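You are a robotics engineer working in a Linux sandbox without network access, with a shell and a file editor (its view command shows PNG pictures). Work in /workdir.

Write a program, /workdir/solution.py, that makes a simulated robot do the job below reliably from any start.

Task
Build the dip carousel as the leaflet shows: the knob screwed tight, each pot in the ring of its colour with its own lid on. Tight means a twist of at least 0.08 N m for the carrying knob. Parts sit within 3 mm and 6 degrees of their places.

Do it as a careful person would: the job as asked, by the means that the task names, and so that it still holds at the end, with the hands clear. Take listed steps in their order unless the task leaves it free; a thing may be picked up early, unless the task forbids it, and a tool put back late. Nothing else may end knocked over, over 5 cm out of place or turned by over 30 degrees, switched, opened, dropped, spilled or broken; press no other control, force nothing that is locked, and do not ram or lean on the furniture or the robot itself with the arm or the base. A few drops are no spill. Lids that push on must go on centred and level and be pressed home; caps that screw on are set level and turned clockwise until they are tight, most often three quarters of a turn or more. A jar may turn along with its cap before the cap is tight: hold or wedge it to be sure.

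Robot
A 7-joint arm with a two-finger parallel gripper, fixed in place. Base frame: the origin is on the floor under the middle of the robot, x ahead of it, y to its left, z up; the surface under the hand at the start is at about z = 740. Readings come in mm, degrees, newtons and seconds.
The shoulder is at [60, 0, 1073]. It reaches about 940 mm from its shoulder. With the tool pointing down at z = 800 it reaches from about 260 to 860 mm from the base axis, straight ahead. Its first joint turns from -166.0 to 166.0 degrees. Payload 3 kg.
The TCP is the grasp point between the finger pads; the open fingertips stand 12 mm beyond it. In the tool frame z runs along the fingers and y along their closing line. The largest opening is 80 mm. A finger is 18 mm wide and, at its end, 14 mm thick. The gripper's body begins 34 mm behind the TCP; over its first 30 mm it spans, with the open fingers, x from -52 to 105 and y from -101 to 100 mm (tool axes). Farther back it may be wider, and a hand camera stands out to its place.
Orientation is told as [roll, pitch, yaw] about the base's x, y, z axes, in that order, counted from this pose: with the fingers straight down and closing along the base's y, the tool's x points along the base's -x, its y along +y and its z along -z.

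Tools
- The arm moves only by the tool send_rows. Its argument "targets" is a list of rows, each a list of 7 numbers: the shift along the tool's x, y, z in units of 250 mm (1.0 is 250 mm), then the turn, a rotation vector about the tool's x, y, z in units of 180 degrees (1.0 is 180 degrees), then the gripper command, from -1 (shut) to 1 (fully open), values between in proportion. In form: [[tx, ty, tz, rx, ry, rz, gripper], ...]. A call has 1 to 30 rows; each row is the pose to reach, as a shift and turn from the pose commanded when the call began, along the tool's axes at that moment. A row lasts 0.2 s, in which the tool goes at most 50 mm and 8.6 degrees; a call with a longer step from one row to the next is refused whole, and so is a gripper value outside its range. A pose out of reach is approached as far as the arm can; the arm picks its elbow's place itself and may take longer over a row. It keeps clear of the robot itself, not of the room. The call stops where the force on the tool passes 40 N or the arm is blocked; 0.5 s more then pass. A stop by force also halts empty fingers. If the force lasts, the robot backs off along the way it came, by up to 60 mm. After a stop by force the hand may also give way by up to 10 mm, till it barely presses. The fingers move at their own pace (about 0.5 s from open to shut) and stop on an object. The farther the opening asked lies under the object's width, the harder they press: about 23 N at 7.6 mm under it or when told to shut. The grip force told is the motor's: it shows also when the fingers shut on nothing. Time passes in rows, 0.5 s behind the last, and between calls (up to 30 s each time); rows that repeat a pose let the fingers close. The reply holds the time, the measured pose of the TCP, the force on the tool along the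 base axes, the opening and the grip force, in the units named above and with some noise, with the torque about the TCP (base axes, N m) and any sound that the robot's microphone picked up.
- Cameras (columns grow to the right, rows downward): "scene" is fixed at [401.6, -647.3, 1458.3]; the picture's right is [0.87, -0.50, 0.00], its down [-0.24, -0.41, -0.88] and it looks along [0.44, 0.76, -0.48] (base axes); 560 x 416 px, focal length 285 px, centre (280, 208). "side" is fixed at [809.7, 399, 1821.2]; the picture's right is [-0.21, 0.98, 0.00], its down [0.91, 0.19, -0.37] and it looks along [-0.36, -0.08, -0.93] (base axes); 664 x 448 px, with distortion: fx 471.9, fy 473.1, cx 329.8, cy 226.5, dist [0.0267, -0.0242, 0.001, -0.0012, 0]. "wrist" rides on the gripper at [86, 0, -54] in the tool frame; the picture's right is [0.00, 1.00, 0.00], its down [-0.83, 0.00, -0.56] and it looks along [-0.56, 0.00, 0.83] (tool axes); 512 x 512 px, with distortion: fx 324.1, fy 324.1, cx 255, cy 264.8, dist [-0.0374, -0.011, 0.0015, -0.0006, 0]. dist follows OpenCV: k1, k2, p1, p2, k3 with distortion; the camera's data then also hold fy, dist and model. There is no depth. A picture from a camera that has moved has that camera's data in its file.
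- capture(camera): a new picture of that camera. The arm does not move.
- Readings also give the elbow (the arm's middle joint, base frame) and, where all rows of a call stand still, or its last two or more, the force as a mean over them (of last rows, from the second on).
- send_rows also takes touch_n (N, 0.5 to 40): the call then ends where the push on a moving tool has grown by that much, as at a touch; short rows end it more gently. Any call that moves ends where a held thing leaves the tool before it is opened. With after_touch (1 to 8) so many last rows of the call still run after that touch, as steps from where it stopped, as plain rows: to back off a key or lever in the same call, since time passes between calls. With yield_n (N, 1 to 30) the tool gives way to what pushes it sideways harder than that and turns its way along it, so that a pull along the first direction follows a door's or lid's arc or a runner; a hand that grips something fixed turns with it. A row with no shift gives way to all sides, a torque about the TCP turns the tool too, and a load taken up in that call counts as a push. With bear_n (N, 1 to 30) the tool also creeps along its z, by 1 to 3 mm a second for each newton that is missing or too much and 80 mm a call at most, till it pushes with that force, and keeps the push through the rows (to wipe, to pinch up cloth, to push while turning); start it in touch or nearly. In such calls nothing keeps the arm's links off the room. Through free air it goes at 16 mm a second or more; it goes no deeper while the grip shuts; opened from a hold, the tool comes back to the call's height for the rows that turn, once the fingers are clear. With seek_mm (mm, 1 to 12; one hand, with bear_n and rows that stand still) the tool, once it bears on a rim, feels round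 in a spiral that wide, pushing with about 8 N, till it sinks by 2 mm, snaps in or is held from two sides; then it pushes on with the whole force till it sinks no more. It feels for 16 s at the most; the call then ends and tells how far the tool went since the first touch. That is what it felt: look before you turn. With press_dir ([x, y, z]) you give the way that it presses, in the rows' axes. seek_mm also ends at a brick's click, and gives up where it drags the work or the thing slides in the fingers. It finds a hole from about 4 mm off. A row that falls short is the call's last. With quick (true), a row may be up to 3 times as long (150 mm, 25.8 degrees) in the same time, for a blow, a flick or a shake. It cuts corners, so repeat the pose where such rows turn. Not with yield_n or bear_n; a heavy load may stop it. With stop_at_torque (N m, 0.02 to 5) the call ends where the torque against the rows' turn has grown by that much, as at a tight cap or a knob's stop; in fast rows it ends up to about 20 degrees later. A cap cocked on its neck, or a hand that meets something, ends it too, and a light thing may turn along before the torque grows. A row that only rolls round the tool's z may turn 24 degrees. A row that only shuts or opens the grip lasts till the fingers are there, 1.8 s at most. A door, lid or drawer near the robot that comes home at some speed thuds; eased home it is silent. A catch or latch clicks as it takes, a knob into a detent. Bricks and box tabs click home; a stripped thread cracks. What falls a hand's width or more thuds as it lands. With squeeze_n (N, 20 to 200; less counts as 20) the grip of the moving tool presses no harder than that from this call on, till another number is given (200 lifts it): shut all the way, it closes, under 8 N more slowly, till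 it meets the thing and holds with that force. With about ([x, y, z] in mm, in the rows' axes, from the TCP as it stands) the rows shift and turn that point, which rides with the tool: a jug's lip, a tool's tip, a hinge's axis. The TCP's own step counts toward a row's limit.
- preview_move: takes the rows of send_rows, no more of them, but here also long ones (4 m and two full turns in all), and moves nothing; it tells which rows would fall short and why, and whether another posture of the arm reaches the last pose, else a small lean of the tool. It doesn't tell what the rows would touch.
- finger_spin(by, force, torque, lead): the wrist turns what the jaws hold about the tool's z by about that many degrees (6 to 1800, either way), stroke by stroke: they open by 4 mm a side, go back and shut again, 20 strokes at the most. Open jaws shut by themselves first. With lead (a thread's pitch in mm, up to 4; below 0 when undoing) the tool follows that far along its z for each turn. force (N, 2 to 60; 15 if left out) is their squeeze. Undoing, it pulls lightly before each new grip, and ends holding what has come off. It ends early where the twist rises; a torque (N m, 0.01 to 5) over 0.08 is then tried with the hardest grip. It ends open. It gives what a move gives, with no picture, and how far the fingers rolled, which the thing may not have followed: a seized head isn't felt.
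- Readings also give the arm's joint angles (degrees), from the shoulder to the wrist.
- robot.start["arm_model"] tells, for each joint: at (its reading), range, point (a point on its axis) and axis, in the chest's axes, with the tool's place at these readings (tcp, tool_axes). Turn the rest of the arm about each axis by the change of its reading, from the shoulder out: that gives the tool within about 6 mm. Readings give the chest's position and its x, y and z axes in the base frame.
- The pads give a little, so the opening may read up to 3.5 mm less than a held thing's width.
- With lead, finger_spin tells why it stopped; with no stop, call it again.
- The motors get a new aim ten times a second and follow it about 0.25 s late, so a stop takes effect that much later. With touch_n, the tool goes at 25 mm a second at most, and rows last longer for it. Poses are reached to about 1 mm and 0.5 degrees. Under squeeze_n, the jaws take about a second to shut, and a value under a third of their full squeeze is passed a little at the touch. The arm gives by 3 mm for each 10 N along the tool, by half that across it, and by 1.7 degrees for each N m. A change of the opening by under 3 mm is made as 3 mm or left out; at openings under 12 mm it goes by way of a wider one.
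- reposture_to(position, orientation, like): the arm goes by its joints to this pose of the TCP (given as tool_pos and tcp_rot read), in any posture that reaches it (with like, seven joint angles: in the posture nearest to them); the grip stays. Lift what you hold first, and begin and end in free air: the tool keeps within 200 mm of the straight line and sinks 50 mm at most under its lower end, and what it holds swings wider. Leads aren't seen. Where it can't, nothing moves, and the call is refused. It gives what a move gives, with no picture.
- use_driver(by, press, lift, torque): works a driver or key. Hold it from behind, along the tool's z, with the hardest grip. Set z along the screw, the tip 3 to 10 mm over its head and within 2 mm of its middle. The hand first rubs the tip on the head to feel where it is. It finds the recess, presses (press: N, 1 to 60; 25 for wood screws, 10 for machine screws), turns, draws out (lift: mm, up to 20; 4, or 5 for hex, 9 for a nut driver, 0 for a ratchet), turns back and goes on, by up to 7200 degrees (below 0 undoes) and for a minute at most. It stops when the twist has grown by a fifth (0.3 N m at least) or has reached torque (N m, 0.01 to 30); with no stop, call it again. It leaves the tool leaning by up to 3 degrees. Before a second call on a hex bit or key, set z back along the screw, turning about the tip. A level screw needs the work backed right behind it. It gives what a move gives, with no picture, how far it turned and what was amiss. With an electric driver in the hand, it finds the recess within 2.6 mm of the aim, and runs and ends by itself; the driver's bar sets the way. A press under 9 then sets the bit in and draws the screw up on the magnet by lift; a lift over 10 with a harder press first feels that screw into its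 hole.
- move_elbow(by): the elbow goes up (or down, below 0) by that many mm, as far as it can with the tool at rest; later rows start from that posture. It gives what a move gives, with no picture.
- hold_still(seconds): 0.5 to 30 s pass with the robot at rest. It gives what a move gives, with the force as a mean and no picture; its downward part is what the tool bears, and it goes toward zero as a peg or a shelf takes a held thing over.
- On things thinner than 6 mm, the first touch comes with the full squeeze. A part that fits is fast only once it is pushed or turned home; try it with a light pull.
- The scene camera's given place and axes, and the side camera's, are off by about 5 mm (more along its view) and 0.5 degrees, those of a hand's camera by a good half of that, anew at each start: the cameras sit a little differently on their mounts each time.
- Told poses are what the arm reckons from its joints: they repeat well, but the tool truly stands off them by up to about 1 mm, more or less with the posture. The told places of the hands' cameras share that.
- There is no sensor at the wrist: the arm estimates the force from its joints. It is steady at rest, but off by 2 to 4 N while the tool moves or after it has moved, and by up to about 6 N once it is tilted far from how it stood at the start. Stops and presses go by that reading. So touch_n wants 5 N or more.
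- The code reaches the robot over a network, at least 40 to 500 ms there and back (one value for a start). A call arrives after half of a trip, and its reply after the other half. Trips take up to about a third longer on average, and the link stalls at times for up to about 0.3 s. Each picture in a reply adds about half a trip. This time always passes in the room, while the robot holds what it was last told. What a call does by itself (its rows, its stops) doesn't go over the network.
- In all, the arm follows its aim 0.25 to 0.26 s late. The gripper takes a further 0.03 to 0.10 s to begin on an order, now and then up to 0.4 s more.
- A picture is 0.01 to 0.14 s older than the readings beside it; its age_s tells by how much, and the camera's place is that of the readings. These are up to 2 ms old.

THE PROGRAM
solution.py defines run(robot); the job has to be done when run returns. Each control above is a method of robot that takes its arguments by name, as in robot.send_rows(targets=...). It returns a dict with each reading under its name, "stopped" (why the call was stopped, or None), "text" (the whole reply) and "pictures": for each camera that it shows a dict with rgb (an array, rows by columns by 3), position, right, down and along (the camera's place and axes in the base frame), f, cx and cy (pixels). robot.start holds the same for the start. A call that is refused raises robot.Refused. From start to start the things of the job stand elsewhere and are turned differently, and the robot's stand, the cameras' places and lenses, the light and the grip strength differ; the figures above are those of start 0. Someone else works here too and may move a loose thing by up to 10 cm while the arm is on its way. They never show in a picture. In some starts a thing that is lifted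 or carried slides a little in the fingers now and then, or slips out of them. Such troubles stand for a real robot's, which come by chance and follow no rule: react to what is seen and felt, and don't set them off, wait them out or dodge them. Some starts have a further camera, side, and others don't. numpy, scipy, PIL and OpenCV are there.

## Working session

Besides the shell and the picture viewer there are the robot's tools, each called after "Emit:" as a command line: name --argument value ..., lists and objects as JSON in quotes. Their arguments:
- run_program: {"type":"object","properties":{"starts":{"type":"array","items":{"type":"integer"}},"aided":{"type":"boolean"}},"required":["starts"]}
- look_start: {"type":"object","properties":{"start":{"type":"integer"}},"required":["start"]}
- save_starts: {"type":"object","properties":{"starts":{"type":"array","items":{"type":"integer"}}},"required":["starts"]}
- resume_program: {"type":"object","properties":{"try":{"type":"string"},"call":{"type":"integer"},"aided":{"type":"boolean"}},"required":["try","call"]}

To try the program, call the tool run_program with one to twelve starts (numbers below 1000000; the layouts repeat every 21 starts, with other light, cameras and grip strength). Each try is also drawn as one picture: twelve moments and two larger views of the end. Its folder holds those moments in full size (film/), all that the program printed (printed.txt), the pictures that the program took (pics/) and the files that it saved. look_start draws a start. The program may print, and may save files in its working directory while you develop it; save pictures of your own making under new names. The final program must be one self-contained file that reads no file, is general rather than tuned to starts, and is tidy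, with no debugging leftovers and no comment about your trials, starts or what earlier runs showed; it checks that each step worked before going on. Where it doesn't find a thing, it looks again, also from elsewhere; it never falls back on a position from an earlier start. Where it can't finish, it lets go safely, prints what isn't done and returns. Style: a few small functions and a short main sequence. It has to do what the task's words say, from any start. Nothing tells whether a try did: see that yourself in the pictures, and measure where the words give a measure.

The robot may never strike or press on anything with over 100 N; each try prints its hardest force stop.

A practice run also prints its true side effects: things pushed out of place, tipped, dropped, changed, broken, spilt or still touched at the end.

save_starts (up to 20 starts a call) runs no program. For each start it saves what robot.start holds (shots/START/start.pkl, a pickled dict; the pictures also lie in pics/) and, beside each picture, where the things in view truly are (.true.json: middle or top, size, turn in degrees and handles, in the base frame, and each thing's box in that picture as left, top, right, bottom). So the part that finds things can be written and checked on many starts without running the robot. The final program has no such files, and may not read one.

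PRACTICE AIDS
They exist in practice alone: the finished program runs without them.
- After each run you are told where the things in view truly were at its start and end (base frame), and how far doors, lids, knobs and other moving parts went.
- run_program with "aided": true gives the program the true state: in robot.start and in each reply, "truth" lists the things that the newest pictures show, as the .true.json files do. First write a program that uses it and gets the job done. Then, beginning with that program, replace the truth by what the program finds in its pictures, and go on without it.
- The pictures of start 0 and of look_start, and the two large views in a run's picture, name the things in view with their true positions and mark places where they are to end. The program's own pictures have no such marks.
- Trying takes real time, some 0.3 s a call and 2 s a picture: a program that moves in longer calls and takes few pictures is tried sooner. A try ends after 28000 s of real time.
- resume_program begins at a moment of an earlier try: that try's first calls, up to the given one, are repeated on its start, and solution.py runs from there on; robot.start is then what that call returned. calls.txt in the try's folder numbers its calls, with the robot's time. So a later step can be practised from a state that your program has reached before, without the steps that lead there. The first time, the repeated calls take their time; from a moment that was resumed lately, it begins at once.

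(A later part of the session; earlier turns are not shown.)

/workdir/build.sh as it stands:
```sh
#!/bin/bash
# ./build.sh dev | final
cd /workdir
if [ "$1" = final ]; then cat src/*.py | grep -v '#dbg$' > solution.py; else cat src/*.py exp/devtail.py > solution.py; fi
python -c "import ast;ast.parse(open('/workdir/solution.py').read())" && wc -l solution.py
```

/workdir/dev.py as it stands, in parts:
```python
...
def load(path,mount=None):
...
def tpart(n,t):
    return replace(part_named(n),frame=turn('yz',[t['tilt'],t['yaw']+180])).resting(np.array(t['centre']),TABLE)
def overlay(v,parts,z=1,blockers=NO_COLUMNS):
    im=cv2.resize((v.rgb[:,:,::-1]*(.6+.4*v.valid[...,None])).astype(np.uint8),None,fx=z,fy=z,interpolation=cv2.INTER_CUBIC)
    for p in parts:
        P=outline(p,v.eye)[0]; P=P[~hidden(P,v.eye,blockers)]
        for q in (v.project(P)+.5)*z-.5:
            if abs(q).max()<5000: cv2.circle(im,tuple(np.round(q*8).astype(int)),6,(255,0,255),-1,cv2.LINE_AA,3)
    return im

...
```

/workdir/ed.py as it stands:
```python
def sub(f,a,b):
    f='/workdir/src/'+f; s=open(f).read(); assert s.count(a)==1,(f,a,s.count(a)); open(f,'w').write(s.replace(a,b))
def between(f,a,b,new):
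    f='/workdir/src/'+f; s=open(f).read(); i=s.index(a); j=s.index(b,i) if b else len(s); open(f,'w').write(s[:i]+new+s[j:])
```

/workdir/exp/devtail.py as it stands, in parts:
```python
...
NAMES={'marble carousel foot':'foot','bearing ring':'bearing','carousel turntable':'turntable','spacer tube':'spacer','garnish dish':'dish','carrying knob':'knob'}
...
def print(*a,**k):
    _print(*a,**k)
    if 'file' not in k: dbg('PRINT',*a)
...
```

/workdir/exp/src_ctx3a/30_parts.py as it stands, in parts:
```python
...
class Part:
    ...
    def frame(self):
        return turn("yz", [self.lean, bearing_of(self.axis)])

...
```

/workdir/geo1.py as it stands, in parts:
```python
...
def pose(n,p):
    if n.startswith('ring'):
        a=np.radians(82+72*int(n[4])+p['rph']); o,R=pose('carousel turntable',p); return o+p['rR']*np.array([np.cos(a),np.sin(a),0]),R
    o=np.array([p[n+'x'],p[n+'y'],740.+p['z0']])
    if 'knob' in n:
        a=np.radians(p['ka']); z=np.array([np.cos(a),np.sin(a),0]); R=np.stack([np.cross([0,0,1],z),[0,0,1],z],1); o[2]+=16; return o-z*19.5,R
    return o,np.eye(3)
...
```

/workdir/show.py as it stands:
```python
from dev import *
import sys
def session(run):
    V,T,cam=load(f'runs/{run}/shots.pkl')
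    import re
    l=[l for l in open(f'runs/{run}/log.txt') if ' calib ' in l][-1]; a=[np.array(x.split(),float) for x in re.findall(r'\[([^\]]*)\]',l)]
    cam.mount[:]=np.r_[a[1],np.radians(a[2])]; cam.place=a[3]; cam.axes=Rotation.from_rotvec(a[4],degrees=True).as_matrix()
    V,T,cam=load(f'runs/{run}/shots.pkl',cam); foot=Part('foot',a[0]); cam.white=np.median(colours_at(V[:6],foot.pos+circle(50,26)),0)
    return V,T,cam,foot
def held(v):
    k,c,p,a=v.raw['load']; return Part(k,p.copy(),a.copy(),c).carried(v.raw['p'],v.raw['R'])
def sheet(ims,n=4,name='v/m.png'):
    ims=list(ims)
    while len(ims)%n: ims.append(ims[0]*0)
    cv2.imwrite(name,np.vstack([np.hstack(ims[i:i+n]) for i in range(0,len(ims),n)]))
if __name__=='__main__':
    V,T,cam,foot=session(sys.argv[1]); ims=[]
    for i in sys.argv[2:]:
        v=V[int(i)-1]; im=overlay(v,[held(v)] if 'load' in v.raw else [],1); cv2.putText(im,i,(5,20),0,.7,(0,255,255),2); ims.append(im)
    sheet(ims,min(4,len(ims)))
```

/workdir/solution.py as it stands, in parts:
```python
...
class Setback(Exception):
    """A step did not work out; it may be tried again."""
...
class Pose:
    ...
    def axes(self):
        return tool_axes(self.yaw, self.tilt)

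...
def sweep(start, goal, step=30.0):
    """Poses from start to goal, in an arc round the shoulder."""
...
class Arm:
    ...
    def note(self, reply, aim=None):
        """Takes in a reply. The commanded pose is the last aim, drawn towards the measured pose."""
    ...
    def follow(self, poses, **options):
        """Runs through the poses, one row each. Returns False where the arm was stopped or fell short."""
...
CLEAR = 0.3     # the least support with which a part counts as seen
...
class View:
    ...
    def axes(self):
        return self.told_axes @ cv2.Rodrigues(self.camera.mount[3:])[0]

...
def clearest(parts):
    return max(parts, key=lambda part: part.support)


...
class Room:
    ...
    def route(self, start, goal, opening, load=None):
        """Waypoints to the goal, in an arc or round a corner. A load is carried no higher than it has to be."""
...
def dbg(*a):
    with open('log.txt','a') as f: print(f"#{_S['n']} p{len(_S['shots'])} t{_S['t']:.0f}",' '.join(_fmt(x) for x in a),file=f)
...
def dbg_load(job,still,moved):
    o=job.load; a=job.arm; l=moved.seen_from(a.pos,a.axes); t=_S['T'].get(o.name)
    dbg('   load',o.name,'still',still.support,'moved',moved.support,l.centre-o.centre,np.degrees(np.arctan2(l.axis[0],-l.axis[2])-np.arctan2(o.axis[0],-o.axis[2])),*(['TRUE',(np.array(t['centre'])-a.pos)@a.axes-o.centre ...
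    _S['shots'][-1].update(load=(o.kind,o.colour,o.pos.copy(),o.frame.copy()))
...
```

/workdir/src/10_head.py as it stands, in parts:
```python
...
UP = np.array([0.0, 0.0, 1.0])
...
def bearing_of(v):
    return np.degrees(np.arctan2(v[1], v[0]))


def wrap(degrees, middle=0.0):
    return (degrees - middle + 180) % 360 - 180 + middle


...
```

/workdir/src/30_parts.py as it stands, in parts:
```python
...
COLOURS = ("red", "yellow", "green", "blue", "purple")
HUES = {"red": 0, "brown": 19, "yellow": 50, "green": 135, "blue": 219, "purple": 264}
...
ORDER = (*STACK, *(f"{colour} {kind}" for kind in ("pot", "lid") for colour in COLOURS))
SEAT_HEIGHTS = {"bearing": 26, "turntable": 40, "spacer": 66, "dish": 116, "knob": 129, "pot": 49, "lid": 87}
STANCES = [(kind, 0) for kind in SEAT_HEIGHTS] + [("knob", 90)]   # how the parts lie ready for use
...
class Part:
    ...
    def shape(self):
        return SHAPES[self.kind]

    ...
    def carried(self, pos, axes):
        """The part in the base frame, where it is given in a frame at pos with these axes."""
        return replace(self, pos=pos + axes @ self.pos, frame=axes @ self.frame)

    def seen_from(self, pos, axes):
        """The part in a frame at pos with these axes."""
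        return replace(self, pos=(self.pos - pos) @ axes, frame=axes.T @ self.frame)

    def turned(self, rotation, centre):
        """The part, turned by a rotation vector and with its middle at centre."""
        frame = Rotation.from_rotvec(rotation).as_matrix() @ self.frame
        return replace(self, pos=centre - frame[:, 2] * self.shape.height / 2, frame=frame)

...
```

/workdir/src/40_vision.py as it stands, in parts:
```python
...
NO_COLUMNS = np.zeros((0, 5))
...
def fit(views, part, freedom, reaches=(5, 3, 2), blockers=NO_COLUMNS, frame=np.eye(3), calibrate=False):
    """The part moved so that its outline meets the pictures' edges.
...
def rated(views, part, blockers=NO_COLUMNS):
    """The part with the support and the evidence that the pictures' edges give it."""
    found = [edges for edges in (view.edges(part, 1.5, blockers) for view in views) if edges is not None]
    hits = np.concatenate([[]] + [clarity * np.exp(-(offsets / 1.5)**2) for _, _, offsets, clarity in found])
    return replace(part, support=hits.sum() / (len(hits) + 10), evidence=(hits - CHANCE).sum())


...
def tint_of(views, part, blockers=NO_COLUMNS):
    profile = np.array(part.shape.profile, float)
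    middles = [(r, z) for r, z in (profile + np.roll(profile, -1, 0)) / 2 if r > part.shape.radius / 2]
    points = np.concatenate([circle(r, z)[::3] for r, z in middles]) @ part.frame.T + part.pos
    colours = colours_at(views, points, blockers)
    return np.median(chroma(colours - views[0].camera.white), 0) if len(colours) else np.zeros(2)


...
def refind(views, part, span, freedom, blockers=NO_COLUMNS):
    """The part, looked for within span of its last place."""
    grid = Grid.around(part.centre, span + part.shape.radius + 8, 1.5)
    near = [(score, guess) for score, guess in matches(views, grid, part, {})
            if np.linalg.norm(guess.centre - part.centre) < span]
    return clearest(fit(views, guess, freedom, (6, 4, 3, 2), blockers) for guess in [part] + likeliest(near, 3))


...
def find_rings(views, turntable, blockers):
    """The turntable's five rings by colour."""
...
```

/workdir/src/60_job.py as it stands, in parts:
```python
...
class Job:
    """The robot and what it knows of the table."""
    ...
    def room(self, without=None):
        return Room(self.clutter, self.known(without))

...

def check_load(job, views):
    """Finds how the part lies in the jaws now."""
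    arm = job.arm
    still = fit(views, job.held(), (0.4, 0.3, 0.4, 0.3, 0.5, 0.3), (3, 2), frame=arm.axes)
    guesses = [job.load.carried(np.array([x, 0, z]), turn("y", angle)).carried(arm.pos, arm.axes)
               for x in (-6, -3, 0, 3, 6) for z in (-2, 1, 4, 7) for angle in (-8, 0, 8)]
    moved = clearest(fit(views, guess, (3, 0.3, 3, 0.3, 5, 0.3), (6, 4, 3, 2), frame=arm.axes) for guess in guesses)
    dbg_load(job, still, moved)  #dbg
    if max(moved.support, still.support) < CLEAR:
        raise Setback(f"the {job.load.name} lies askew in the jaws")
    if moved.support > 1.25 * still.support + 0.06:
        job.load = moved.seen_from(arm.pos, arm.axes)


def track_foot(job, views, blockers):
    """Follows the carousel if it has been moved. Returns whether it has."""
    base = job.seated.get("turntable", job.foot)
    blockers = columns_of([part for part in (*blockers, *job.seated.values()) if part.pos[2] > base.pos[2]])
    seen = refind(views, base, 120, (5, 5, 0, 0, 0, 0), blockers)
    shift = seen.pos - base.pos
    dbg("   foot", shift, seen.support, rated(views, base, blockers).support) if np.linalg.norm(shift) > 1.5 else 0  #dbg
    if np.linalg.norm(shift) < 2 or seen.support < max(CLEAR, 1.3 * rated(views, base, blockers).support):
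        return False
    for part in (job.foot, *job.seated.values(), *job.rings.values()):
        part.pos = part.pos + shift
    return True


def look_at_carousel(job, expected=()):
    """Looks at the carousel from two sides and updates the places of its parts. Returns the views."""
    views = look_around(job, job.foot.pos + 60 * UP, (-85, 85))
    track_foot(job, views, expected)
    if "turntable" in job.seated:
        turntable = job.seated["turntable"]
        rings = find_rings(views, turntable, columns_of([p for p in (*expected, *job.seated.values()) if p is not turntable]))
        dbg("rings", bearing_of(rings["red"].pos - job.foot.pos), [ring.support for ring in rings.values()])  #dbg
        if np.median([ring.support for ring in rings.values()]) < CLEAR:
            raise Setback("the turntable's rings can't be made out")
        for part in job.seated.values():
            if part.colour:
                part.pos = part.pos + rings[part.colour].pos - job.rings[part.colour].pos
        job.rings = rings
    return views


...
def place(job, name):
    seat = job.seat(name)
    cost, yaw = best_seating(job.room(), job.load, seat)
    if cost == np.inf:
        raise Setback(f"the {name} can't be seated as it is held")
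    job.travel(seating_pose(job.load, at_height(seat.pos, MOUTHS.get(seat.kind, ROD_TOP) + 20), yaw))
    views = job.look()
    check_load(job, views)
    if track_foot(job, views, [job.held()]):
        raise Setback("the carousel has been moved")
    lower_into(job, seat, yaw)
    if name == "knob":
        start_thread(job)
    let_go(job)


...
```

```bash
cd /workdir; grep 'load\|PRINT\|twin\|foot\|parked\|cpu\|STOP send_rows stopped in row [0-9]*: the held' runs/017_start42/log.txt | cut -c1-130; grep 'costs' runs/017_start42/log.txt | cut -d' ' -f5- | tr '\n' ';'; grep 'inspect' runs/017_start42/log.txt | cut -d' ' -f5- | cut -d'T' -f1| tr '\n' ';'
```

```text
#40 p16 t88    load bearing still 0.59 moved 0.60 [-0.95 -0.01 0.20] 0.25 TRUE [0.54 -0.42 -0.46] 0
#60 p20 t141    load turntable still 0.20 moved 0.24 [-0.35 -0.01 -1.22] -0.16 TRUE [0.13 0.32 0.11] 0
#60 p20 t141 PRINT the turntable lies askew in the jaws
#63 p20 t152 parked [575.55 552.88 753.00] 0.00 39.90 [0.50 0.69 0.00]
#82 p24 t204    load turntable still 0.47 moved 0.48 [-0.53 -0.01 -0.35] -0.07 TRUE [0.63 -0.35 -0.00] 0
#99 p28 t247    load spacer still 0.45 moved 0.46 [-2.35 -0.00 2.08] -2.37 TRUE [1.35 -0.42 0.10] 0
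#118 p32 t294    load dish still 0.49 moved 0.53 [1.22 -0.07 -0.64] -0.35 TRUE [1.32 0.09 0.10] 0
#137 p35 t340 parked [437.34 561.65 755.80] 90.00 0.10 [0.28 0.34 0.20]
#147 p37 t359    load knob still 0.48 moved 0.57 [1.05 -0.05 -0.71] 3.02 TRUE [1.17 -0.11 0.43] 0
#187 p43 t612    load red pot still 0.52 moved 0.55 [-1.61 -0.05 0.68] 0.48 TRUE [-0.51 -0.69 0.10] 0
#204 p47 t654    load yellow pot still 0.51 moved 0.52 [-0.35 -0.01 0.33] 0.18 TRUE [0.75 -0.32 0.70] 0
#221 p51 t698    load green pot still 0.54 moved 0.55 [-0.38 -0.04 0.31] 0.16 TRUE [0.62 -1.33 0.90] 0
#221 p51 t698    foot [0.62 1.55 0.00] 0.52 0.04
#239 p55 t745    load blue pot still 0.65 moved 0.65 [-0.17 -0.03 0.17] 0.20 TRUE [0.79 0.16 0.52] 0
#257 p59 t791    load purple pot still 0.57 moved 0.61 [-0.46 -0.01 0.87] 0.32 TRUE [1.61 0.71 0.65] 0
#276 p63 t838    load red lid still 0.58 moved 0.59 [-0.43 -0.05 -0.35] 0.37 TRUE [-0.59 -0.36 -1.00] 1
#285 p65 t857    twin 0.50 [0.29]
#293 p67 t876    load yellow lid still 0.63 moved 0.64 [-0.42 -0.03 0.02] 0.09 TRUE [0.49 -0.90 0.20] 0
#302 p69 t895    twin 0.53 [0.32]
#311 p71 t921    load green lid still 0.53 moved 0.54 [-0.34 -0.02 -0.15] 0.38 TRUE [0.50 -0.50 0.26] 0
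#320 p73 t941    twin 0.52 [0.28]
#328 p75 t958    load blue lid still 0.58 moved 0.59 [-0.18 -0.03 -0.08] 0.57 TRUE [1.39 -0.10 0.20] 0
#337 p77 t978    twin 0.56 [0.26]
#350 p79 t1013    load purple lid still 0.59 moved 0.62 [-0.46 -0.03 -0.48] 0.39 TRUE [0.34 0.75 -1.00] 1
#359 p81 t1033    twin 0.51 [0.31]
#364 p83 t1046    twin 0.50 [0.30]
#364 p83 t1046    twin 0.53 [0.33]
#364 p83 t1046    twin 0.52 [0.28]
#364 p83 t1046    twin 0.54 [0.26]
#364 p83 t1046    twin 0.51 [0.29]
#365 p83 t1050 PRINT The carousel is built.
#365 p83 t1050 cpu 113.74
bearing 17.04 False;turntable 26.81 False;turntable 7.53 False;spacer 8.64 False;dish 0.06 False;knob inf True;knob 24.07 False;red pot 11.16 False;yellow pot 11.11 False;green pot 20.74 False;blue pot 12.95 False;purple pot 13.94 False;red lid 5.82 False;yellow lid 2.64 False;green lid 12.23 False;blue lid 2.43 False;purple lid 2.54 False;bearing 0.65 [-0.77 0.05 -0.60] 0.28 ;turntable 0.61 [0.41 0.47 0.39] 0.34 ;spacer 0.52 [0.22 -0.33 -0.15] 0.07 ;dish 0.56 [0.16 -0.71 -0.05] 0.15 ;knob 0.51 [0.06 -0.32 0.11] 0.54 ;knob 0.52 [-0.16 0.02 -7.27] 0.50 ;red pot 0.53 [-0.67 0.96 1.38] 1.40 ;yellow pot 0.61 [0.04 0.86 0.62] 0.60 ;green pot 0.57 [-1.10 0.02 0.72] 0.62 ;blue pot 0.65 [1.04 -0.07 1.09] 0.79 ;purple pot 0.60 [0.71 -0.58 1.49] 0.76 ;red lid 0.50 [0.09 0.87 0.30] 0.50 ;yellow lid 0.53 [0.07 0.38 0.34] 0.82 ;green lid 0.52 [0.17 -1.26 0.23] 0.10 ;blue lid 0.56 [0.52 -0.86 0.72] 0.64 ;purple lid 0.51 [0.44 -0.44 0.06] 0.31 ;red lid 0.50 [0.08 0.80 0.21] 0.56 ;yellow lid 0.53 [0.26 0.06 0.38] 0.72 ;green lid 0.52 [0.34 -1.20 0.27] 0.12 ;blue lid 0.54 [0.84 -0.90 0.50] 0.83 ;purple lid 0.51 [0.33 -0.35 0.39] 0.31 ;
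```

```bash
cd /workdir && cat > t16.py <<'EOF'
from show import *
V,T,cam,foot=session('017_start42')
ims=[]
for i in (19,23):
    v=V[i-1]; t=[t for t in v.raw['truth'] if 'turntable' in t['name']][0]
    p=refind([v],tpart('turntable',t),25,(5,5,0,0,0,15)); R=find_rings([v],p,NO_COLUMNS)
    print([round(r.support,2) for r in R.values()],bearing_of(R['red'].pos-p.pos),t['yaw'],[t['yaw'] for t in V[i].raw['truth'] if 'turntable' in t['name']])
    p.rings=tuple(r.seen_from(p.pos,p.frame) for r in R.values())
    h=held(V[i]); h.rings=p.rings
    ims+=[overlay(v,[p]),overlay(V[i],[h])]
sheet(ims,4)
EOF
python t16.py; grep 'turntable\|grip' runs/017_start42/log.txt | sed -n 4,8p | cut -c1-200
```

```text
[np.float64(0.63), np.float64(0.77), np.float64(0.6), np.float64(0.55), np.float64(0.59)] -7.918680344934678 82.0 [-43.0]
[np.float64(0.58), np.float64(0.7), np.float64(0.7), np.float64(0.75), np.float64(0.67)] -93.3450414519124 -3.0 [-23.0]
#49 p18 t108 pick turntable yaw-az 170.98 tilt 40 r 882.23
#53 p19 t123 confirm turntable 0.58 [-0.31 0.47 0.00] [0.28 0.48 0.00]
#56 p19 t130 grip 29.00 [-0.18 -0.08 -0.40] q [40.90 85.90 17.70 38.30 -46.70 20.70 -145.00] [15.98 -156.46]
#60 p20 t141    load turntable still 0.20 moved 0.24 [-0.35 -0.01 -1.22] -0.16 TRUE [0.13 0.32 0.11] 0
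#60 p20 t141 PRINT the turntable lies askew in the jaws
```

View /workdir/v/m.png

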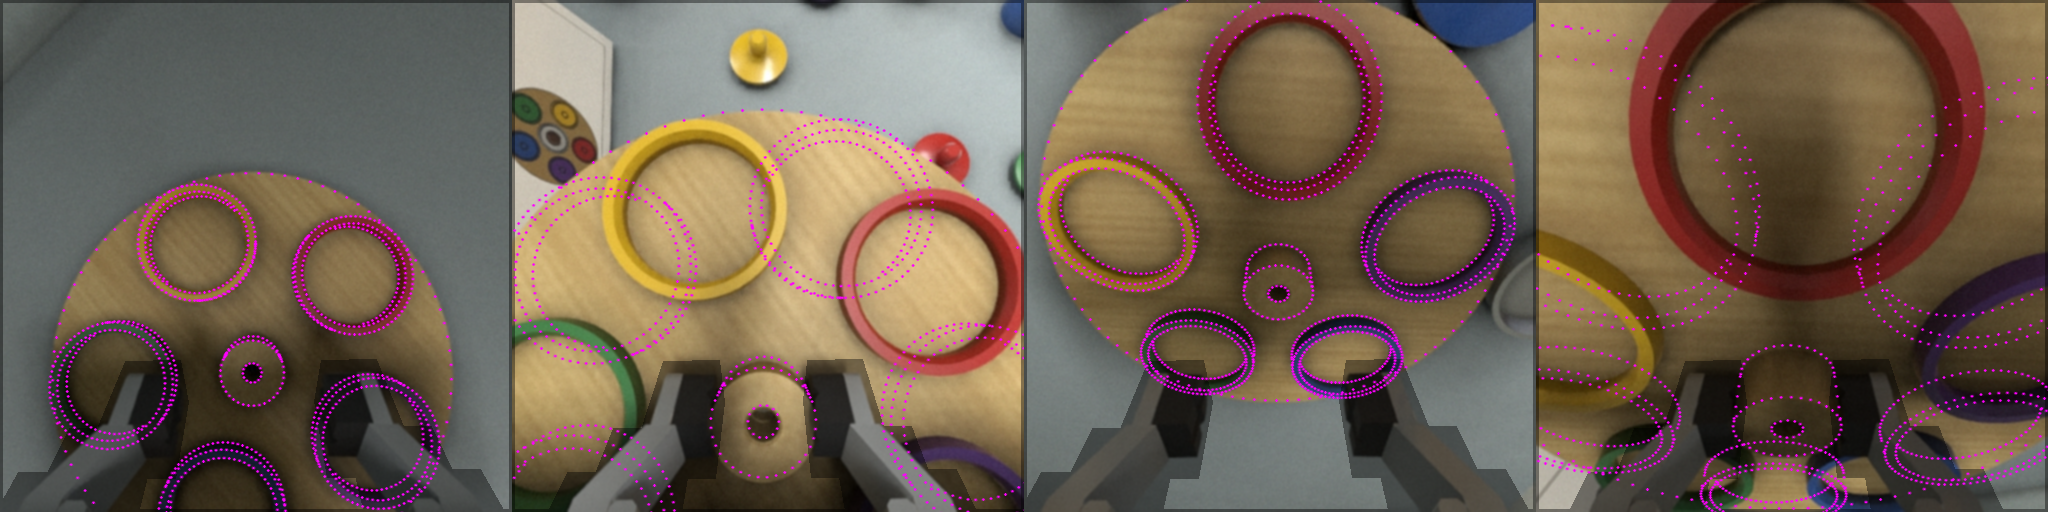

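```bash
cd /workdir && cat > t16.py <<'EOF'
from show import *
V,T,cam,foot=session('017_start42')
for i in (19,23):
    v=V[i-1]; t=[t for t in v.raw['truth'] if 'turntable' in t['name']][0]
    p=refind([v],tpart('turntable',t),25,(5,5,0,0,0,15)); R=find_rings([v],p,NO_COLUMNS)
    h=held(V[i]); R2=find_rings([V[i]],h,NO_COLUMNS)
    print([round(r.support,2) for r in R2.values()])
    print(bearing_of(R['red'].pos-p.pos)-bearing_of(v.raw['R'][:,1]),bearing_of(R2['red'].pos-h.pos)-bearing_of(V[i].raw['R'][:,1]))
    h.rings=tuple(r.seen_from(h.pos,h.frame) for r in R2.values()); print(rated([V[i]],h).support)
EOF
python t16.py
```

```text
[np.float64(0.0), np.float64(0.28), np.float64(0.18), np.float64(0.58), np.float64(0.4)]
41.88131965506532 251.96499889457317
0.28171967047787705
[np.float64(0.27), np.float64(0.51), np.float64(0.6), np.float64(0.57), np.float64(0.54)]
-273.2450414519124 -273.429823127569
0.34105777536902926
```

```bash
cd /workdir && cat > t16.py <<'EOF'
from show import *
V,T,cam,foot=session('017_start42'); ims=[]
for i in (19,23):
    v=V[i-1]; t=[t for t in v.raw['truth'] if 'turntable' in t['name']][0]
    p=refind([v],tpart('turntable',t),25,(5,5,0,0,0,15)); R=find_rings([v],p,NO_COLUMNS)
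    p.rings=tuple(r.seen_from(p.pos,p.frame) for r in R.values())
    h=p.seen_from(v.raw['p']-60*UP,v.raw['R']).carried(V[i].raw['p'],V[i].raw['R']); h.pos=held(V[i]).pos
    g=fit([V[i]],h,(3,3,3,5,5,10),(12,8,6,4,3,2),frame=V[i].raw['R'])
    print(rated([V[i]],h).support,g.support,(g.pos-h.pos)@V[i].raw['R'],Rotation.from_matrix(g.frame@h.frame.T).as_rotvec(degrees=True)@V[i].raw['R'])
    ims+=[overlay(V[i],[h]),overlay(V[i],[g])]
sheet(ims,4)
EOF
python t16.py
```

```text
0.19644767527337093 0.3017998711668672 [-0.42353372 -0.07410213 -1.08177503] [-1.26871974  0.24784212  1.56979568]
0.3449767930851654 0.48094701071610524 [-0.50079484 -0.01317626 -0.3527068 ] [-0.0556443   0.07667856  0.01010578]
```

View /workdir/v/m.png

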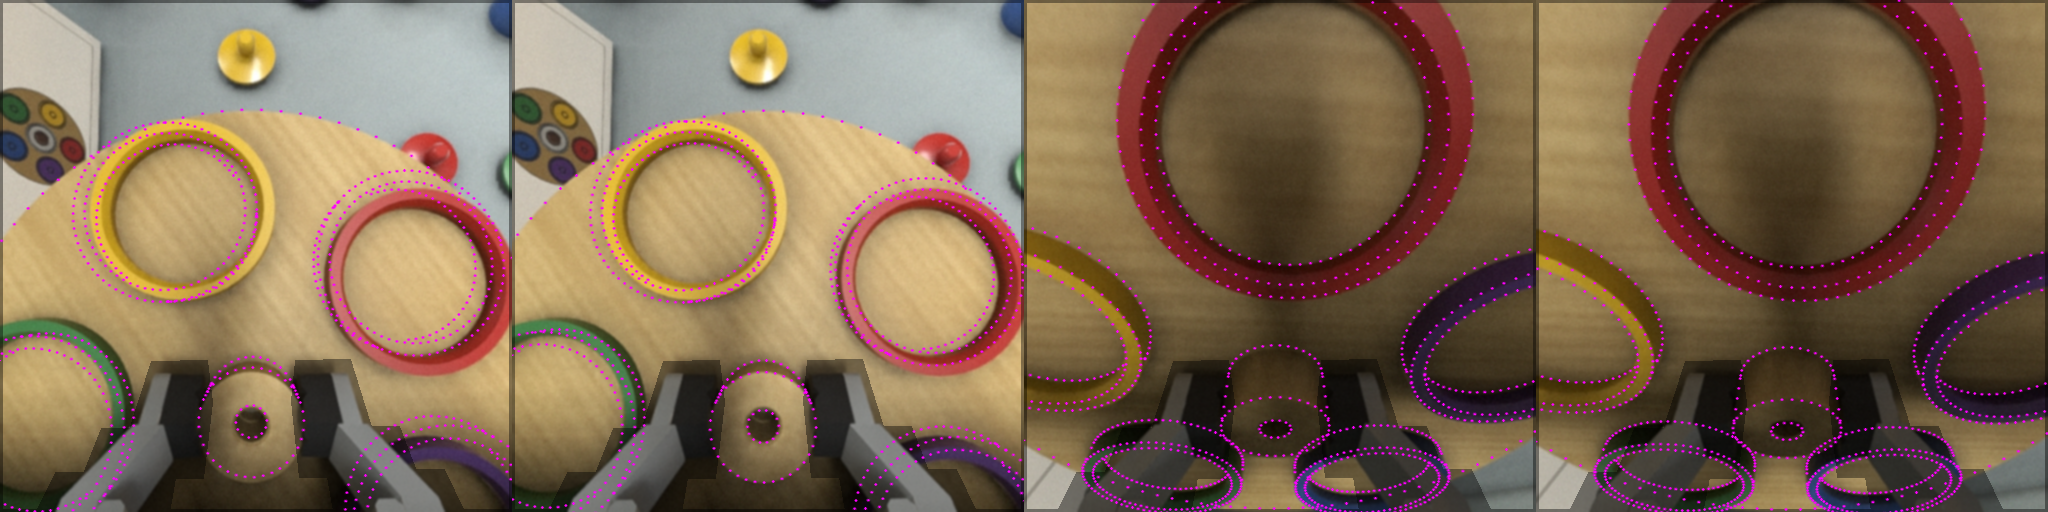

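```bash
cd /workdir && python - <<'EOF'
from ed import *
f='60_job.py'
between(f,'def check_load','def track_foot','''def check_load(job, views):
    """Finds how the part lies in the jaws now: it may have slid or swivelled between them, or rolled."""
    held, closing = job.held(), job.arm.axes[:, 1]
    frame = np.stack([np.cross(closing, held.axis), closing, held.axis], 1)
    swivel, rolls = min(200 / held.shape.radius, 8), (-8, -4, 0, 4, 8) if held.rings else (0,)
    guesses = [held.turned(frame @ np.radians([0, angle, roll]), held.centre + job.arm.axes @ [x, 0, z])
               for x, z, angle, roll in product(range(-6, 7, 3), range(-2, 8, 3), (-swivel, 0, swivel), rolls)]
    moved = clearest(fit(views, guess, (3, 0.3, 3, 0.3, 5, 5), (6, 4, 3, 2), frame=frame) for guess in guesses)
    still = fit(views, held, (0.4, 0.3, 0.4, 0.3, 0.5, 1), (3, 2), frame=frame)
    dbg_load(job, still, moved)  #dbg
    if max(moved.support, still.support) < CLEAR:
        raise Setback(f"the {held.name} lies askew in the jaws")
    if moved.support > 1.25 * still.support + 0.06:
        job.load = moved.seen_from(job.arm.pos, job.arm.axes)


''')
sub(f,'''def track_foot(job, views, blockers):
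    """Follows the carousel if it has been moved. Returns whether it has."""''','''def track_foot(job, views, blockers, least):
    """Follows the carousel if it has been moved by at least that far. Returns whether it has."""''')
sub(f,'np.linalg.norm(shift) < 2 or','np.linalg.norm(shift) < least or')
sub(f,'track_foot(job, views, expected)','track_foot(job, views, expected, 2)')
sub(f,'track_foot(job, views, [job.held()])','track_foot(job, views, [job.held()], 5)')
sub('30_parts.py','"pot": 49, "lid": 87','"pot": 49.5, "lid": 87.5')
EOF
cat > exp/drops.py <<'EOF'

# ---- dev only: drop tests. DROPS: name -> list of (share of the carry, extra height)
import random
_rng=random.Random(SEED)
_left={n:1 for n in DROPS}
_travel=Job.travel
def _dropping(self,goal):
    if self.load is not None and _left.get(self.load.name):
        _left[self.load.name]-=1
        way=self.room().route(self.arm.pose,goal,self.arm.opening,self.load)
        poses=[self.arm.pose]
        for g in way: poses+=sweep(poses[-1],g)
        lo,hi=DROPS[self.load.name]
        k=max(2,int(len(poses)*_rng.uniform(lo,hi))); poses=poses[1:k+2]; a=self.arm
        if len(poses)>12: a.follow(poses[:-10]); poses=poses[-10:]
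        rows=[[*(a.aim_axes.T@(p.pos-a.pose.pos)/250),*(Rotation.from_matrix(a.aim_axes.T@p.axes).as_rotvec()/np.pi),-1 if i<len(poses)-2 else min(1,(a.width+7)/40-1)] for i,p in enumerate(poses)]
        a.note(self.robot.send_rows(targets=np.array(rows).tolist())); a.opening=min(80,a.width)
        dbg('DROP',self.load.name,self.held().centre-self.foot.pos)
        raise Setback('test drop '+self.load.name)
    _travel(self,goal)
Job.travel=_dropping
EOF
cat > mkdrop.sh <<'EOF'
#!/bin/bash
# mkdrop.sh seed lo hi [names...]
cd /workdir; ./build.sh dev >/dev/null
s=$1; lo=$2; hi=$3; shift 3
echo "SEED=$s; DROPS={n:($lo,$hi) for n in ORDER if any(k in n for k in '''${*:-a e i o}'''.split())}" >> solution.py
cat exp/drops.py >> solution.py
EOF
chmod +x mkdrop.sh; ./mkdrop.sh 1 0.05 0.6
```

```text
(no output)
```

Emit:
run_program --starts '[45]' --aided true

```text
start 45: the program ran to its end; ended at 510 s after 263 calls; force stops 0; side effects: none; picture: runs/018_start45/film.png
truly, at the start (base frame, mm): bearing ring middle [437.0, 439.0, 747.0], turned -70.0 degrees; carousel turntable middle [652.0, 545.0, 753.0], turned -47.0 degrees; spacer tube middle [457.0, 736.0, 765.0], turned -105.0 degrees; garnish dish middle [410.0, 562.0, 747.0], turned 59.0 degrees; red dip pot middle [713.0, -31.0, 762.0], turned 23.0 degrees; red pot lid middle [605.0, -104.0, 755.0], turned 130.0 degrees; yellow dip pot middle [839.0, -48.0, 762.0], turned -69.0 degrees; yellow pot lid middle [485.0, 271.0, 755.0], turned -36.0 degrees; green dip pot middle [727.0, 161.0, 762.0], turned -112.0 degrees; green pot lid middle [507.0, 163.0, 755.0], turned -123.0 degrees; blue dip pot middle [627.0, 141.0, 762.0], turned -177.0 degrees; blue pot lid middle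 [439.0, 63.0, 755.0], turned 44.0 degrees; purple dip pot middle [759.0, 73.0, 762.0], turned 57.0 degrees; purple pot lid middle [614.0, 18.0, 755.0], turned 17.0 degrees; carrying knob middle [496.0, 354.0, 756.0], turned -38.0 degrees
truly, at the end (base frame, mm): bearing ring middle [649.0, 286.0, 773.0], turned -90.0 degrees; carousel turntable middle [655.0, 476.0, 753.0], turned 6.0 degrees; spacer tube middle [457.0, 736.0, 765.0], turned -105.0 degrees; garnish dish middle [410.0, 562.0, 747.0], turned 59.0 degrees; red dip pot middle [713.0, -31.0, 762.0], turned 23.0 degrees; red pot lid middle [605.0, -104.0, 755.0], turned 130.0 degrees; yellow dip pot middle [839.0, -48.0, 762.0], turned -69.0 degrees; yellow pot lid middle [485.0, 271.0, 755.0], turned -36.0 degrees; green dip pot middle [727.0, 161.0, 762.0], turned -112.0 degrees; green pot lid middle [507.0, 163.0, 755.0], turned -123.0 degrees; blue dip pot middle [627.0, 141.0, 762.0], turned -177.0 degrees; blue pot lid middle [439.0, 63.0, 755.0], turned 44.0 degrees; purple dip pot middle [759.0, 73.0, 762.0], turned 57.0 degrees; purple pot lid middle [614.0, 18.0, 755.0], turned 17.0 degrees; carrying knob middle [496.0, 354.0, 756.0], turned -38.0 degrees; marble carousel foot middle [649.0, 285.0, 806.0], turned -90.0 degrees
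the bearing is not where it was
test drop bearing
test drop turntable
the arm did not get to its pose (stopped in row 11: the held thing left the tool; the commanded pose is now the measured one)
the arm did not get to its pose (out of reach)
the arm did not get to its pose (out of reach)
the arm did not get to its pose (out of reach)
the arm did not get to its pose (out of reach)
the arm did not get to its pose (out of reach)
the arm did not get to its pose (out of reach)
the arm did not get to its pose (out of reach)
the arm did not get to its pose (out of reach)
the arm did not get to its pose (out of reach)
the arm did not get to its pose (out of reach)
the arm did not get to its pose (out of reach)
the arm did not get to its pose (out of reach)
the arm did not get to its pose (out of reach)
Not done: turntable, spacer, dish, knob, red pot, yellow pot, green pot, blue pot, purple pot, red lid, yellow lid, green lid, blue lid, purple lid.
```

```bash
cd /workdir && grep -v 'costs\|rings' runs/018_start45/log.txt | cut -c1-170 | sed -n '3,52p'; tail -n +150 runs/018_start45/calls.txt | head -5 | cut -c1-250
```

```text
#29 p14 t44 pick bearing yaw-az 40.64 tilt 0 r 578.80
#31 p15 t60 confirm bearing 0.63 [-0.03 0.49 0.00] [-0.04 0.68 0.00]
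#31 p15 t60 PRINT the bearing is not where it was
#31 p15 t60    state [436.80 439.40 813.80] 58.00 T[437, 439, 747] y-70 t0
#36 p17 t73 inspect bearing 0.05 [-0.07 -0.02 0.16] 0.08 T[437, 439, 747] y-70 t0
#55 p26 t99 survey turntable:0.75 red lid:0.74 yellow lid:0.73 bearing:0.71 dish:0.66 yellow pot:0.66 purple lid:0.65 red pot:0.65 blue pot:0.62 blue lid:0.62 green lid:0
#73 p35 t130 survey turntable:0.77 yellow lid:0.74 bearing:0.74 red lid:0.70 dish:0.68 yellow pot:0.67 red pot:0.66 purple lid:0.64 blue lid:0.62 blue pot:0.62 green pot:
#80 p38 t154    found bearing [437.05 439.10 746.73] lean 0.14 sup 0.81 ev 190.90 False T[437, 439, 747] y-70 t0
#80 p38 t154    found bearing [433.89 441.53 751.66] lean 1.89 sup 0.43 ev 68.10 False T[437, 439, 747] y-70 t0
#80 p38 t154    found bearing [441.58 435.34 752.27] lean 3.40 sup 0.34 ev 41.12 False T[437, 439, 747] y-70 t0
#80 p38 t154    found bearing [584.51 299.99 751.73] lean 19.54 sup 0.60 ev 30.81 False T[437, 439, 747] y-70 t0
#80 p38 t154 pick bearing yaw-az 40.65 tilt 0 r 578.77
#82 p39 t164 confirm bearing 0.65 [-0.16 0.59 0.00] [-0.11 0.70 0.00]
#85 p39 t169 grip 42.60 [0.31 0.30 0.00] q [29.80 39.20 17.90 117.30 -25.20 27.10 -23.40] [24.65 -40.60]
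#87 p39 t172 DROP bearing [-167.62 128.83 67.10]
#87 p39 t172 PRINT test drop bearing
#87 p39 t172    state [482.30 419.20 814.10] 49.60 T[441, 438, 747] y-70 t0
#94 p41 t187 inspect bearing 0.05 [-0.25 0.12 0.48] 0.43 T[441, 438, 747] y-70 t0
#113 p50 t213 survey turntable:0.79 red lid:0.74 bearing:0.74 yellow lid:0.72 dish:0.68 yellow pot:0.67 purple lid:0.65 blue lid:0.64 red pot:0.63 blue pot:0.62 green pot
#131 p59 t242 survey turntable:0.79 bearing:0.75 yellow lid:0.74 dish:0.70 red lid:0.70 yellow pot:0.68 blue lid:0.66 purple lid:0.64 red pot:0.64 blue pot:0.62 green lid
#137 p62 t268    found bearing [440.47 438.09 746.85] lean 0.25 sup 0.82 ev 194.02 False T[441, 438, 747] y-70 t0
#137 p62 t268    found bearing [444.82 434.19 752.26] lean 3.75 sup 0.35 ev 43.85 False T[441, 438, 747] y-70 t0
#137 p62 t268    found bearing [586.46 301.12 751.60] lean 16.97 sup 0.55 ev 24.98 False T[441, 438, 747] y-70 t0
#137 p62 t268 pick bearing yaw-az 40.97 tilt 0 r 580.24
#140 p63 t284 confirm bearing 0.64 [-0.26 0.59 0.00] [-0.80 0.68 0.00]
#143 p63 t289 grip 42.60 [0.10 0.52 0.00] q [39.40 37.70 8.80 117.70 -12.60 25.60 -32.10] [24.81 -40.92]
#146 p64 t295    load bearing still 0.64 moved 0.64 [-0.17 0.08 -0.17] 0.02 TRUE [0.03 -0.24 -0.20] 0
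#148 p64 t301 down bearing [0 0] yaw-az 43.78 tilt 0.10 above end -0.30 [1.20 0.90 1.80] q [22.30 36.00 4.20 102.20 -3.70 41.90 -41.70] [46.33 -43.71] T[650, 290, 836] y-
#155 p66 t314 inspect bearing 0.69 [0.01 -0.26 -0.21] 0.24 T[650, 290, 773] y-90 t0
#155 p66 t314 pick turntable yaw-az 7.35 tilt -5 r 804.21
#158 p67 t324 confirm turntable 0.43 [0.52 0.50 0.00] [-0.02 0.41 0.00]
#161 p67 t329 grip 29.70 [-0.18 -0.01 -0.18] q [39.10 73.30 7.10 47.30 -7.30 54.70 -5.00] [54.68 -7.89]
#163 p67 t333 DROP turntable [12.67 122.87 162.20]
#163 p67 t333 PRINT test drop turntable
#163 p67 t333    state [662.50 412.80 912.80] 36.70 T[664, 425, 769] y-37 t9
#170 p69 t347    foot [0.72 -1.62 0.00] 0.56 0.57
#170 p69 t347 inspect turntable 0.09 [-0.21 0.66 1.50] 0.53 T[664, 425, 769] y-37 t9
#189 p78 t372 survey yellow lid:0.73 red lid:0.72 dish:0.68 yellow pot:0.65 red pot:0.65 purple lid:0.65 blue lid:0.62 blue pot:0.61 green pot:0.60 green lid:0.59 purple 
#207 p87 t402 survey yellow lid:0.75 red lid:0.70 dish:0.70 yellow pot:0.68 red pot:0.66 purple lid:0.65 blue lid:0.64 blue pot:0.61 green pot:0.61 green lid:0.61 purple 
#214 p90 t428    found turntable [663.99 424.64 769.46] lean 9.13 sup 0.66 ev 281.94 False T[664, 425, 769] y-37 t9
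#214 p90 t428    found turntable [663.98 424.63 769.54] lean 9.15 sup 0.66 ev 281.67 False T[664, 425, 769] y-37 t9
#214 p90 t428    found turntable [663.74 425.25 753.70] lean 1.39 sup 0.33 ev 59.04 False T[664, 425, 769] y-37 t9
#214 p90 t428 pick turntable yaw-az 45.47 tilt 0 r 739.59
#217 p91 t437 confirm turntable 0.42 [0.35 0.15 0.00] [0.34 -0.22 0.46]
#220 p91 t443 grip 29.70 [0.15 -0.17 0.23] q [46.50 57.80 -15.60 74.40 17.30 50.10 -56.60] [48.74 -47.94]
#222 p91 t447 STOP send_rows stopped in row 11: the held thing left the tool; the commanded pose is now the measured one [649.10 289.80 916.80] 0.00
#222 p91 t447 PRINT the arm did not get to its pose (stopped in row 11: the held thing left the tool; the commanded pose is now the measured one)
#222 p91 t447    state [649.10 289.80 916.80] 0.00 T[696, 482, 815] y-61 t36
#229 p93 t460    foot [-0.79 -5.66 0.00] 0.61 0.12
#229 p93 t460 inspect turntable 0.09 [0.24 -0.78 0.33] 0.94 T[655, 476, 753] y6 t0
150 303.0 s send_rows
151 306.1 s send_rows
152 306.2 s capture
153 312.0 s send_rows
154 314.1 s send_rows
```

```bash
cd /workdir && grep -v 'costs\|rings' runs/018_start45/log.txt | cut -c1-170 | sed -n '53,62p'; python show.py 018_start45 15 93 92 2>&1 | tail -3; python - <<'EOF'
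from show import *
V,T,cam,foot=session('018_start45')
v=V[14]; p=refind([v],tpart('bearing',[t for t in v.raw['truth'] if 'bearing' in t['name']][0]),25,(5,5,0,0,0,0))
print(tint_of([v],p), tint_of(V[5:14],p), cam.white)
EOF
```

```text
#247 p101 t485 PRINT the arm did not get to its pose (out of reach)
#247 p101 t485    state [524.10 408.80 1060.20] 79.50 T[655, 476, 753] y6 t0
#251 p102 t497 PRINT the arm did not get to its pose (out of reach)
#251 p102 t497    state [604.70 357.70 957.00] 79.50 T[655, 476, 753] y6 t0
#252 p102 t498 PRINT the arm did not get to its pose (out of reach)
#252 p102 t498    state [604.70 357.60 957.10] 79.50 T[655, 476, 753] y6 t0
#253 p102 t499 PRINT the arm did not get to its pose (out of reach)
#253 p102 t499    state [604.50 357.60 958.20] 79.50 T[655, 476, 753] y6 t0
#254 p102 t500 PRINT the arm did not get to its pose (out of reach)
#254 p102 t500    state [604.00 356.60 958.30] 79.50 T[655, 476, 753] y6 t0
[-0.13087577 -0.07711642] [-0.02258039 -0.02784193] [5.28229833 5.28505492 5.2667942 ]
```

View /workdir/v/m.png

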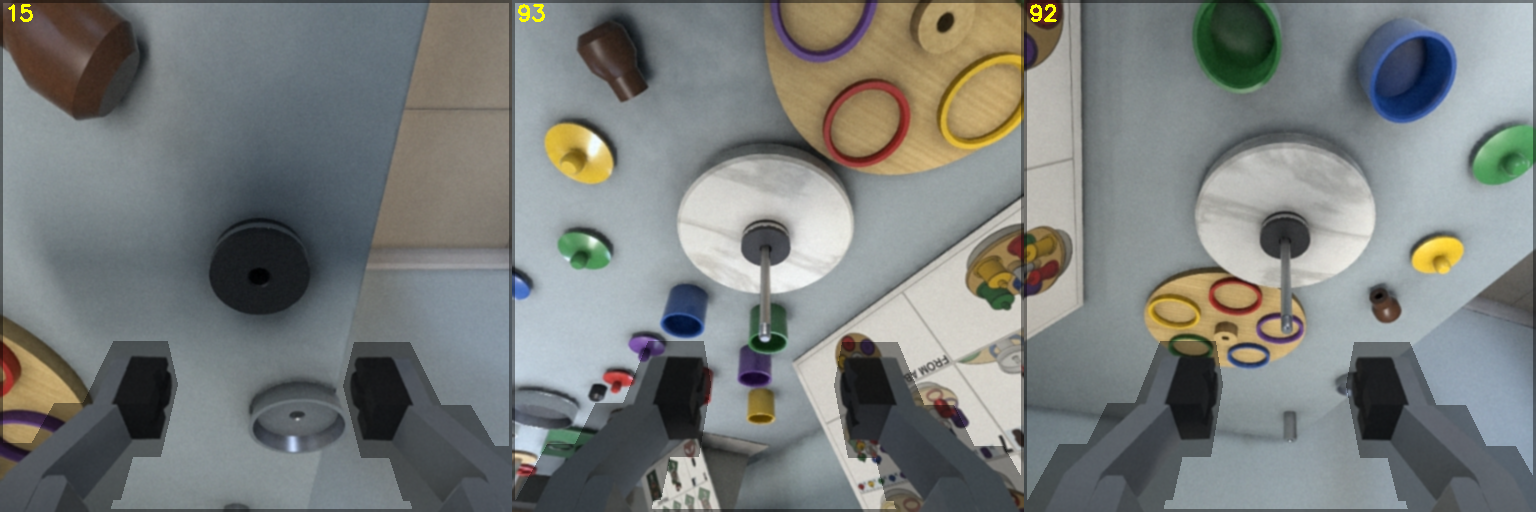

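```bash
cd /workdir && grep -o 'missing.*' runs/018_start45/log.txt | tr '\n' ' '; grep -o 'spacer:[0-9.]*' runs/018_start45/log.txt | tr '\n' ' '; sed -n '228,252p' runs/018_start45/calls.txt | tr '\n' ';'; cat > solution.py <<'EOF'
def run(robot):
    s=robot.start; print(s["joint angles"], s["tool_pos"], s["tcp_rot"], s["text"][-300:])
    print([ (j["range"]) for j in s.get("arm_model",{}).get("joints",[])] if isinstance(s.get("arm_model"),dict) else "")
EOF
```

```text
missing set() missing {'spacer'} missing set() missing {'spacer'} missing set() missing {'spacer', 'turntable'} missing {'turntable'} spacer:0.31 spacer:0.48 spacer:0.49 spacer:0.47 228 460.2 s send_rows;229 460.3 s capture;230 462.1 s send_rows;231 467.1 s send_rows;232 467.1 s capture;233 469.4 s send_rows;234 469.4 s capture;235 471.7 s send_rows;236 471.8 s capture;237 474.1 s send_rows;238 474.1 s capture;239 476.4 s send_rows;240 476.4 s capture;241 478.7 s send_rows;242 478.8 s capture;243 481.2 s send_rows;244 481.2 s capture;245 483.5 s send_rows;246 483.6 s capture;247 484.8 s send_rows;248 489.4 s send_rows;249 489.4 s capture;250 495.2 s send_rows;251 497.0 s send_rows;252 498.0 s send_rows;
```

Emit:
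resume_program --try "runs/018_start45" --call 247

```text
start 45: the program ran to its end; ended at 485 s after 0 calls; force stops 0; side effects: none; picture: runs/019_start45/film.png
truly, at the start (base frame, mm): bearing ring middle [437.0, 439.0, 747.0], turned -70.0 degrees; carousel turntable middle [652.0, 545.0, 753.0], turned -47.0 degrees; spacer tube middle [457.0, 736.0, 765.0], turned -105.0 degrees; garnish dish middle [410.0, 562.0, 747.0], turned 59.0 degrees; red dip pot middle [713.0, -31.0, 762.0], turned 23.0 degrees; red pot lid middle [605.0, -104.0, 755.0], turned 130.0 degrees; yellow dip pot middle [839.0, -48.0, 762.0], turned -69.0 degrees; yellow pot lid middle [485.0, 271.0, 755.0], turned -36.0 degrees; green dip pot middle [727.0, 161.0, 762.0], turned -112.0 degrees; green pot lid middle [507.0, 163.0, 755.0], turned -123.0 degrees; blue dip pot middle [627.0, 141.0, 762.0], turned -177.0 degrees; blue pot lid middle [439.0, 63.0, 755.0], turned 44.0 degrees; purple dip pot middle [759.0, 73.0, 762.0], turned 57.0 degrees; purple pot lid middle [614.0, 18.0, 755.0], turned 17.0 degrees; carrying knob middle [496.0, 354.0, 756.0], turned -38.0 degrees
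truly, at the end (base frame, mm): bearing ring middle [649.0, 286.0, 773.0], turned -90.0 degrees; carousel turntable middle [655.0, 476.0, 753.0], turned 6.0 degrees; spacer tube middle [457.0, 736.0, 765.0], turned -105.0 degrees; garnish dish middle [410.0, 562.0, 747.0], turned 59.0 degrees; red dip pot middle [713.0, -31.0, 762.0], turned 23.0 degrees; red pot lid middle [605.0, -104.0, 755.0], turned 130.0 degrees; yellow dip pot middle [839.0, -48.0, 762.0], turned -69.0 degrees; yellow pot lid middle [485.0, 271.0, 755.0], turned -36.0 degrees; green dip pot middle [727.0, 161.0, 762.0], turned -112.0 degrees; green pot lid middle [507.0, 163.0, 755.0], turned -123.0 degrees; blue dip pot middle [627.0, 141.0, 762.0], turned -177.0 degrees; blue pot lid middle [439.0, 63.0, 755.0], turned 44.0 degrees; purple dip pot middle [759.0, 73.0, 762.0], turned 57.0 degrees; purple pot lid middle [614.0, 18.0, 755.0], turned 17.0 degrees; carrying knob middle [496.0, 354.0, 756.0], turned -38.0 degrees; marble carousel foot middle [649.0, 285.0, 806.0], turned -90.0 degrees
[163.7, -61.4, -88.7, 89.0, -56.1, 99.8, 32.4] [524.1, 409.1, 1060.2] [0.1, 9.7, 41.5] .0]
out of reach, approached as far as the arm can: row 2 (row 2: joint 1 at its end (1 is at the shoulder); short by 11.0 mm and 1.0 degrees)
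joints allow a turn about the tool's z of: [90.0, -240.0]
chest position: [-0.0, 0.1, 1072.9]
chest axes: [[1.0, 0.0, 0.0], [0.0, 1.0, 0.0], [0.0, 0.0, 1.0]]
[]
```

```bash
cd /workdir && cat > t17.py <<'EOF'
from show import *
import collections
D=collections.defaultdict(list)
for run in ('016_start48','016_start42','017_start42','018_start45'):
    V,T,cam,foot=session(run)
    for l in open(f'runs/{run}/log.txt'):
        w=l.split()
        if w[3]=='confirm':
            n=' '.join(w[4:6]) if w[4] in COLOURS else w[4]; v=V[int(w[1][1:])-1]
            t=[t for t in v.raw['truth'] if NAMES.get(t['name'])==n]
            if t:
                p=refind([v],tpart(n,t[0]),10,(5,5,0,0,0,15))
                if p.support>.3: D[n].append(tint_of([v],p))
for n,a in D.items(): a=np.array(a); c=np.linalg.norm(a,axis=1); h=wrap(np.degrees(np.arctan2(a[:,1],a[:,0])),HUES.get(n.split()[0],0)); print(n,c.min().round(2),c.max().round(2),h.min().round(),h.max().round(),end=' | ')
EOF
python t17.py
```

```text
bearing 0.05 0.15 -174.0 178.0 | turntable 0.38 0.43 42.0 45.0 | spacer 0.06 0.12 -172.0 -157.0 | dish 0.04 0.12 -173.0 177.0 | knob 0.24 0.26 19.0 20.0 | red pot 0.75 1.16 1.0 2.0 | yellow pot 0.58 0.99 50.0 51.0 | green pot 0.34 0.46 127.0 142.0 | blue pot 0.66 0.85 214.0 217.0 | purple pot 0.51 0.54 262.0 268.0 | red lid 0.54 0.93 -1.0 2.0 | yellow lid 1.05 1.08 52.0 52.0 | green lid 0.43 0.46 131.0 133.0 | blue lid 0.64 0.74 216.0 217.0 | purple lid 0.44 0.5 262.0 268.0 | 
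```

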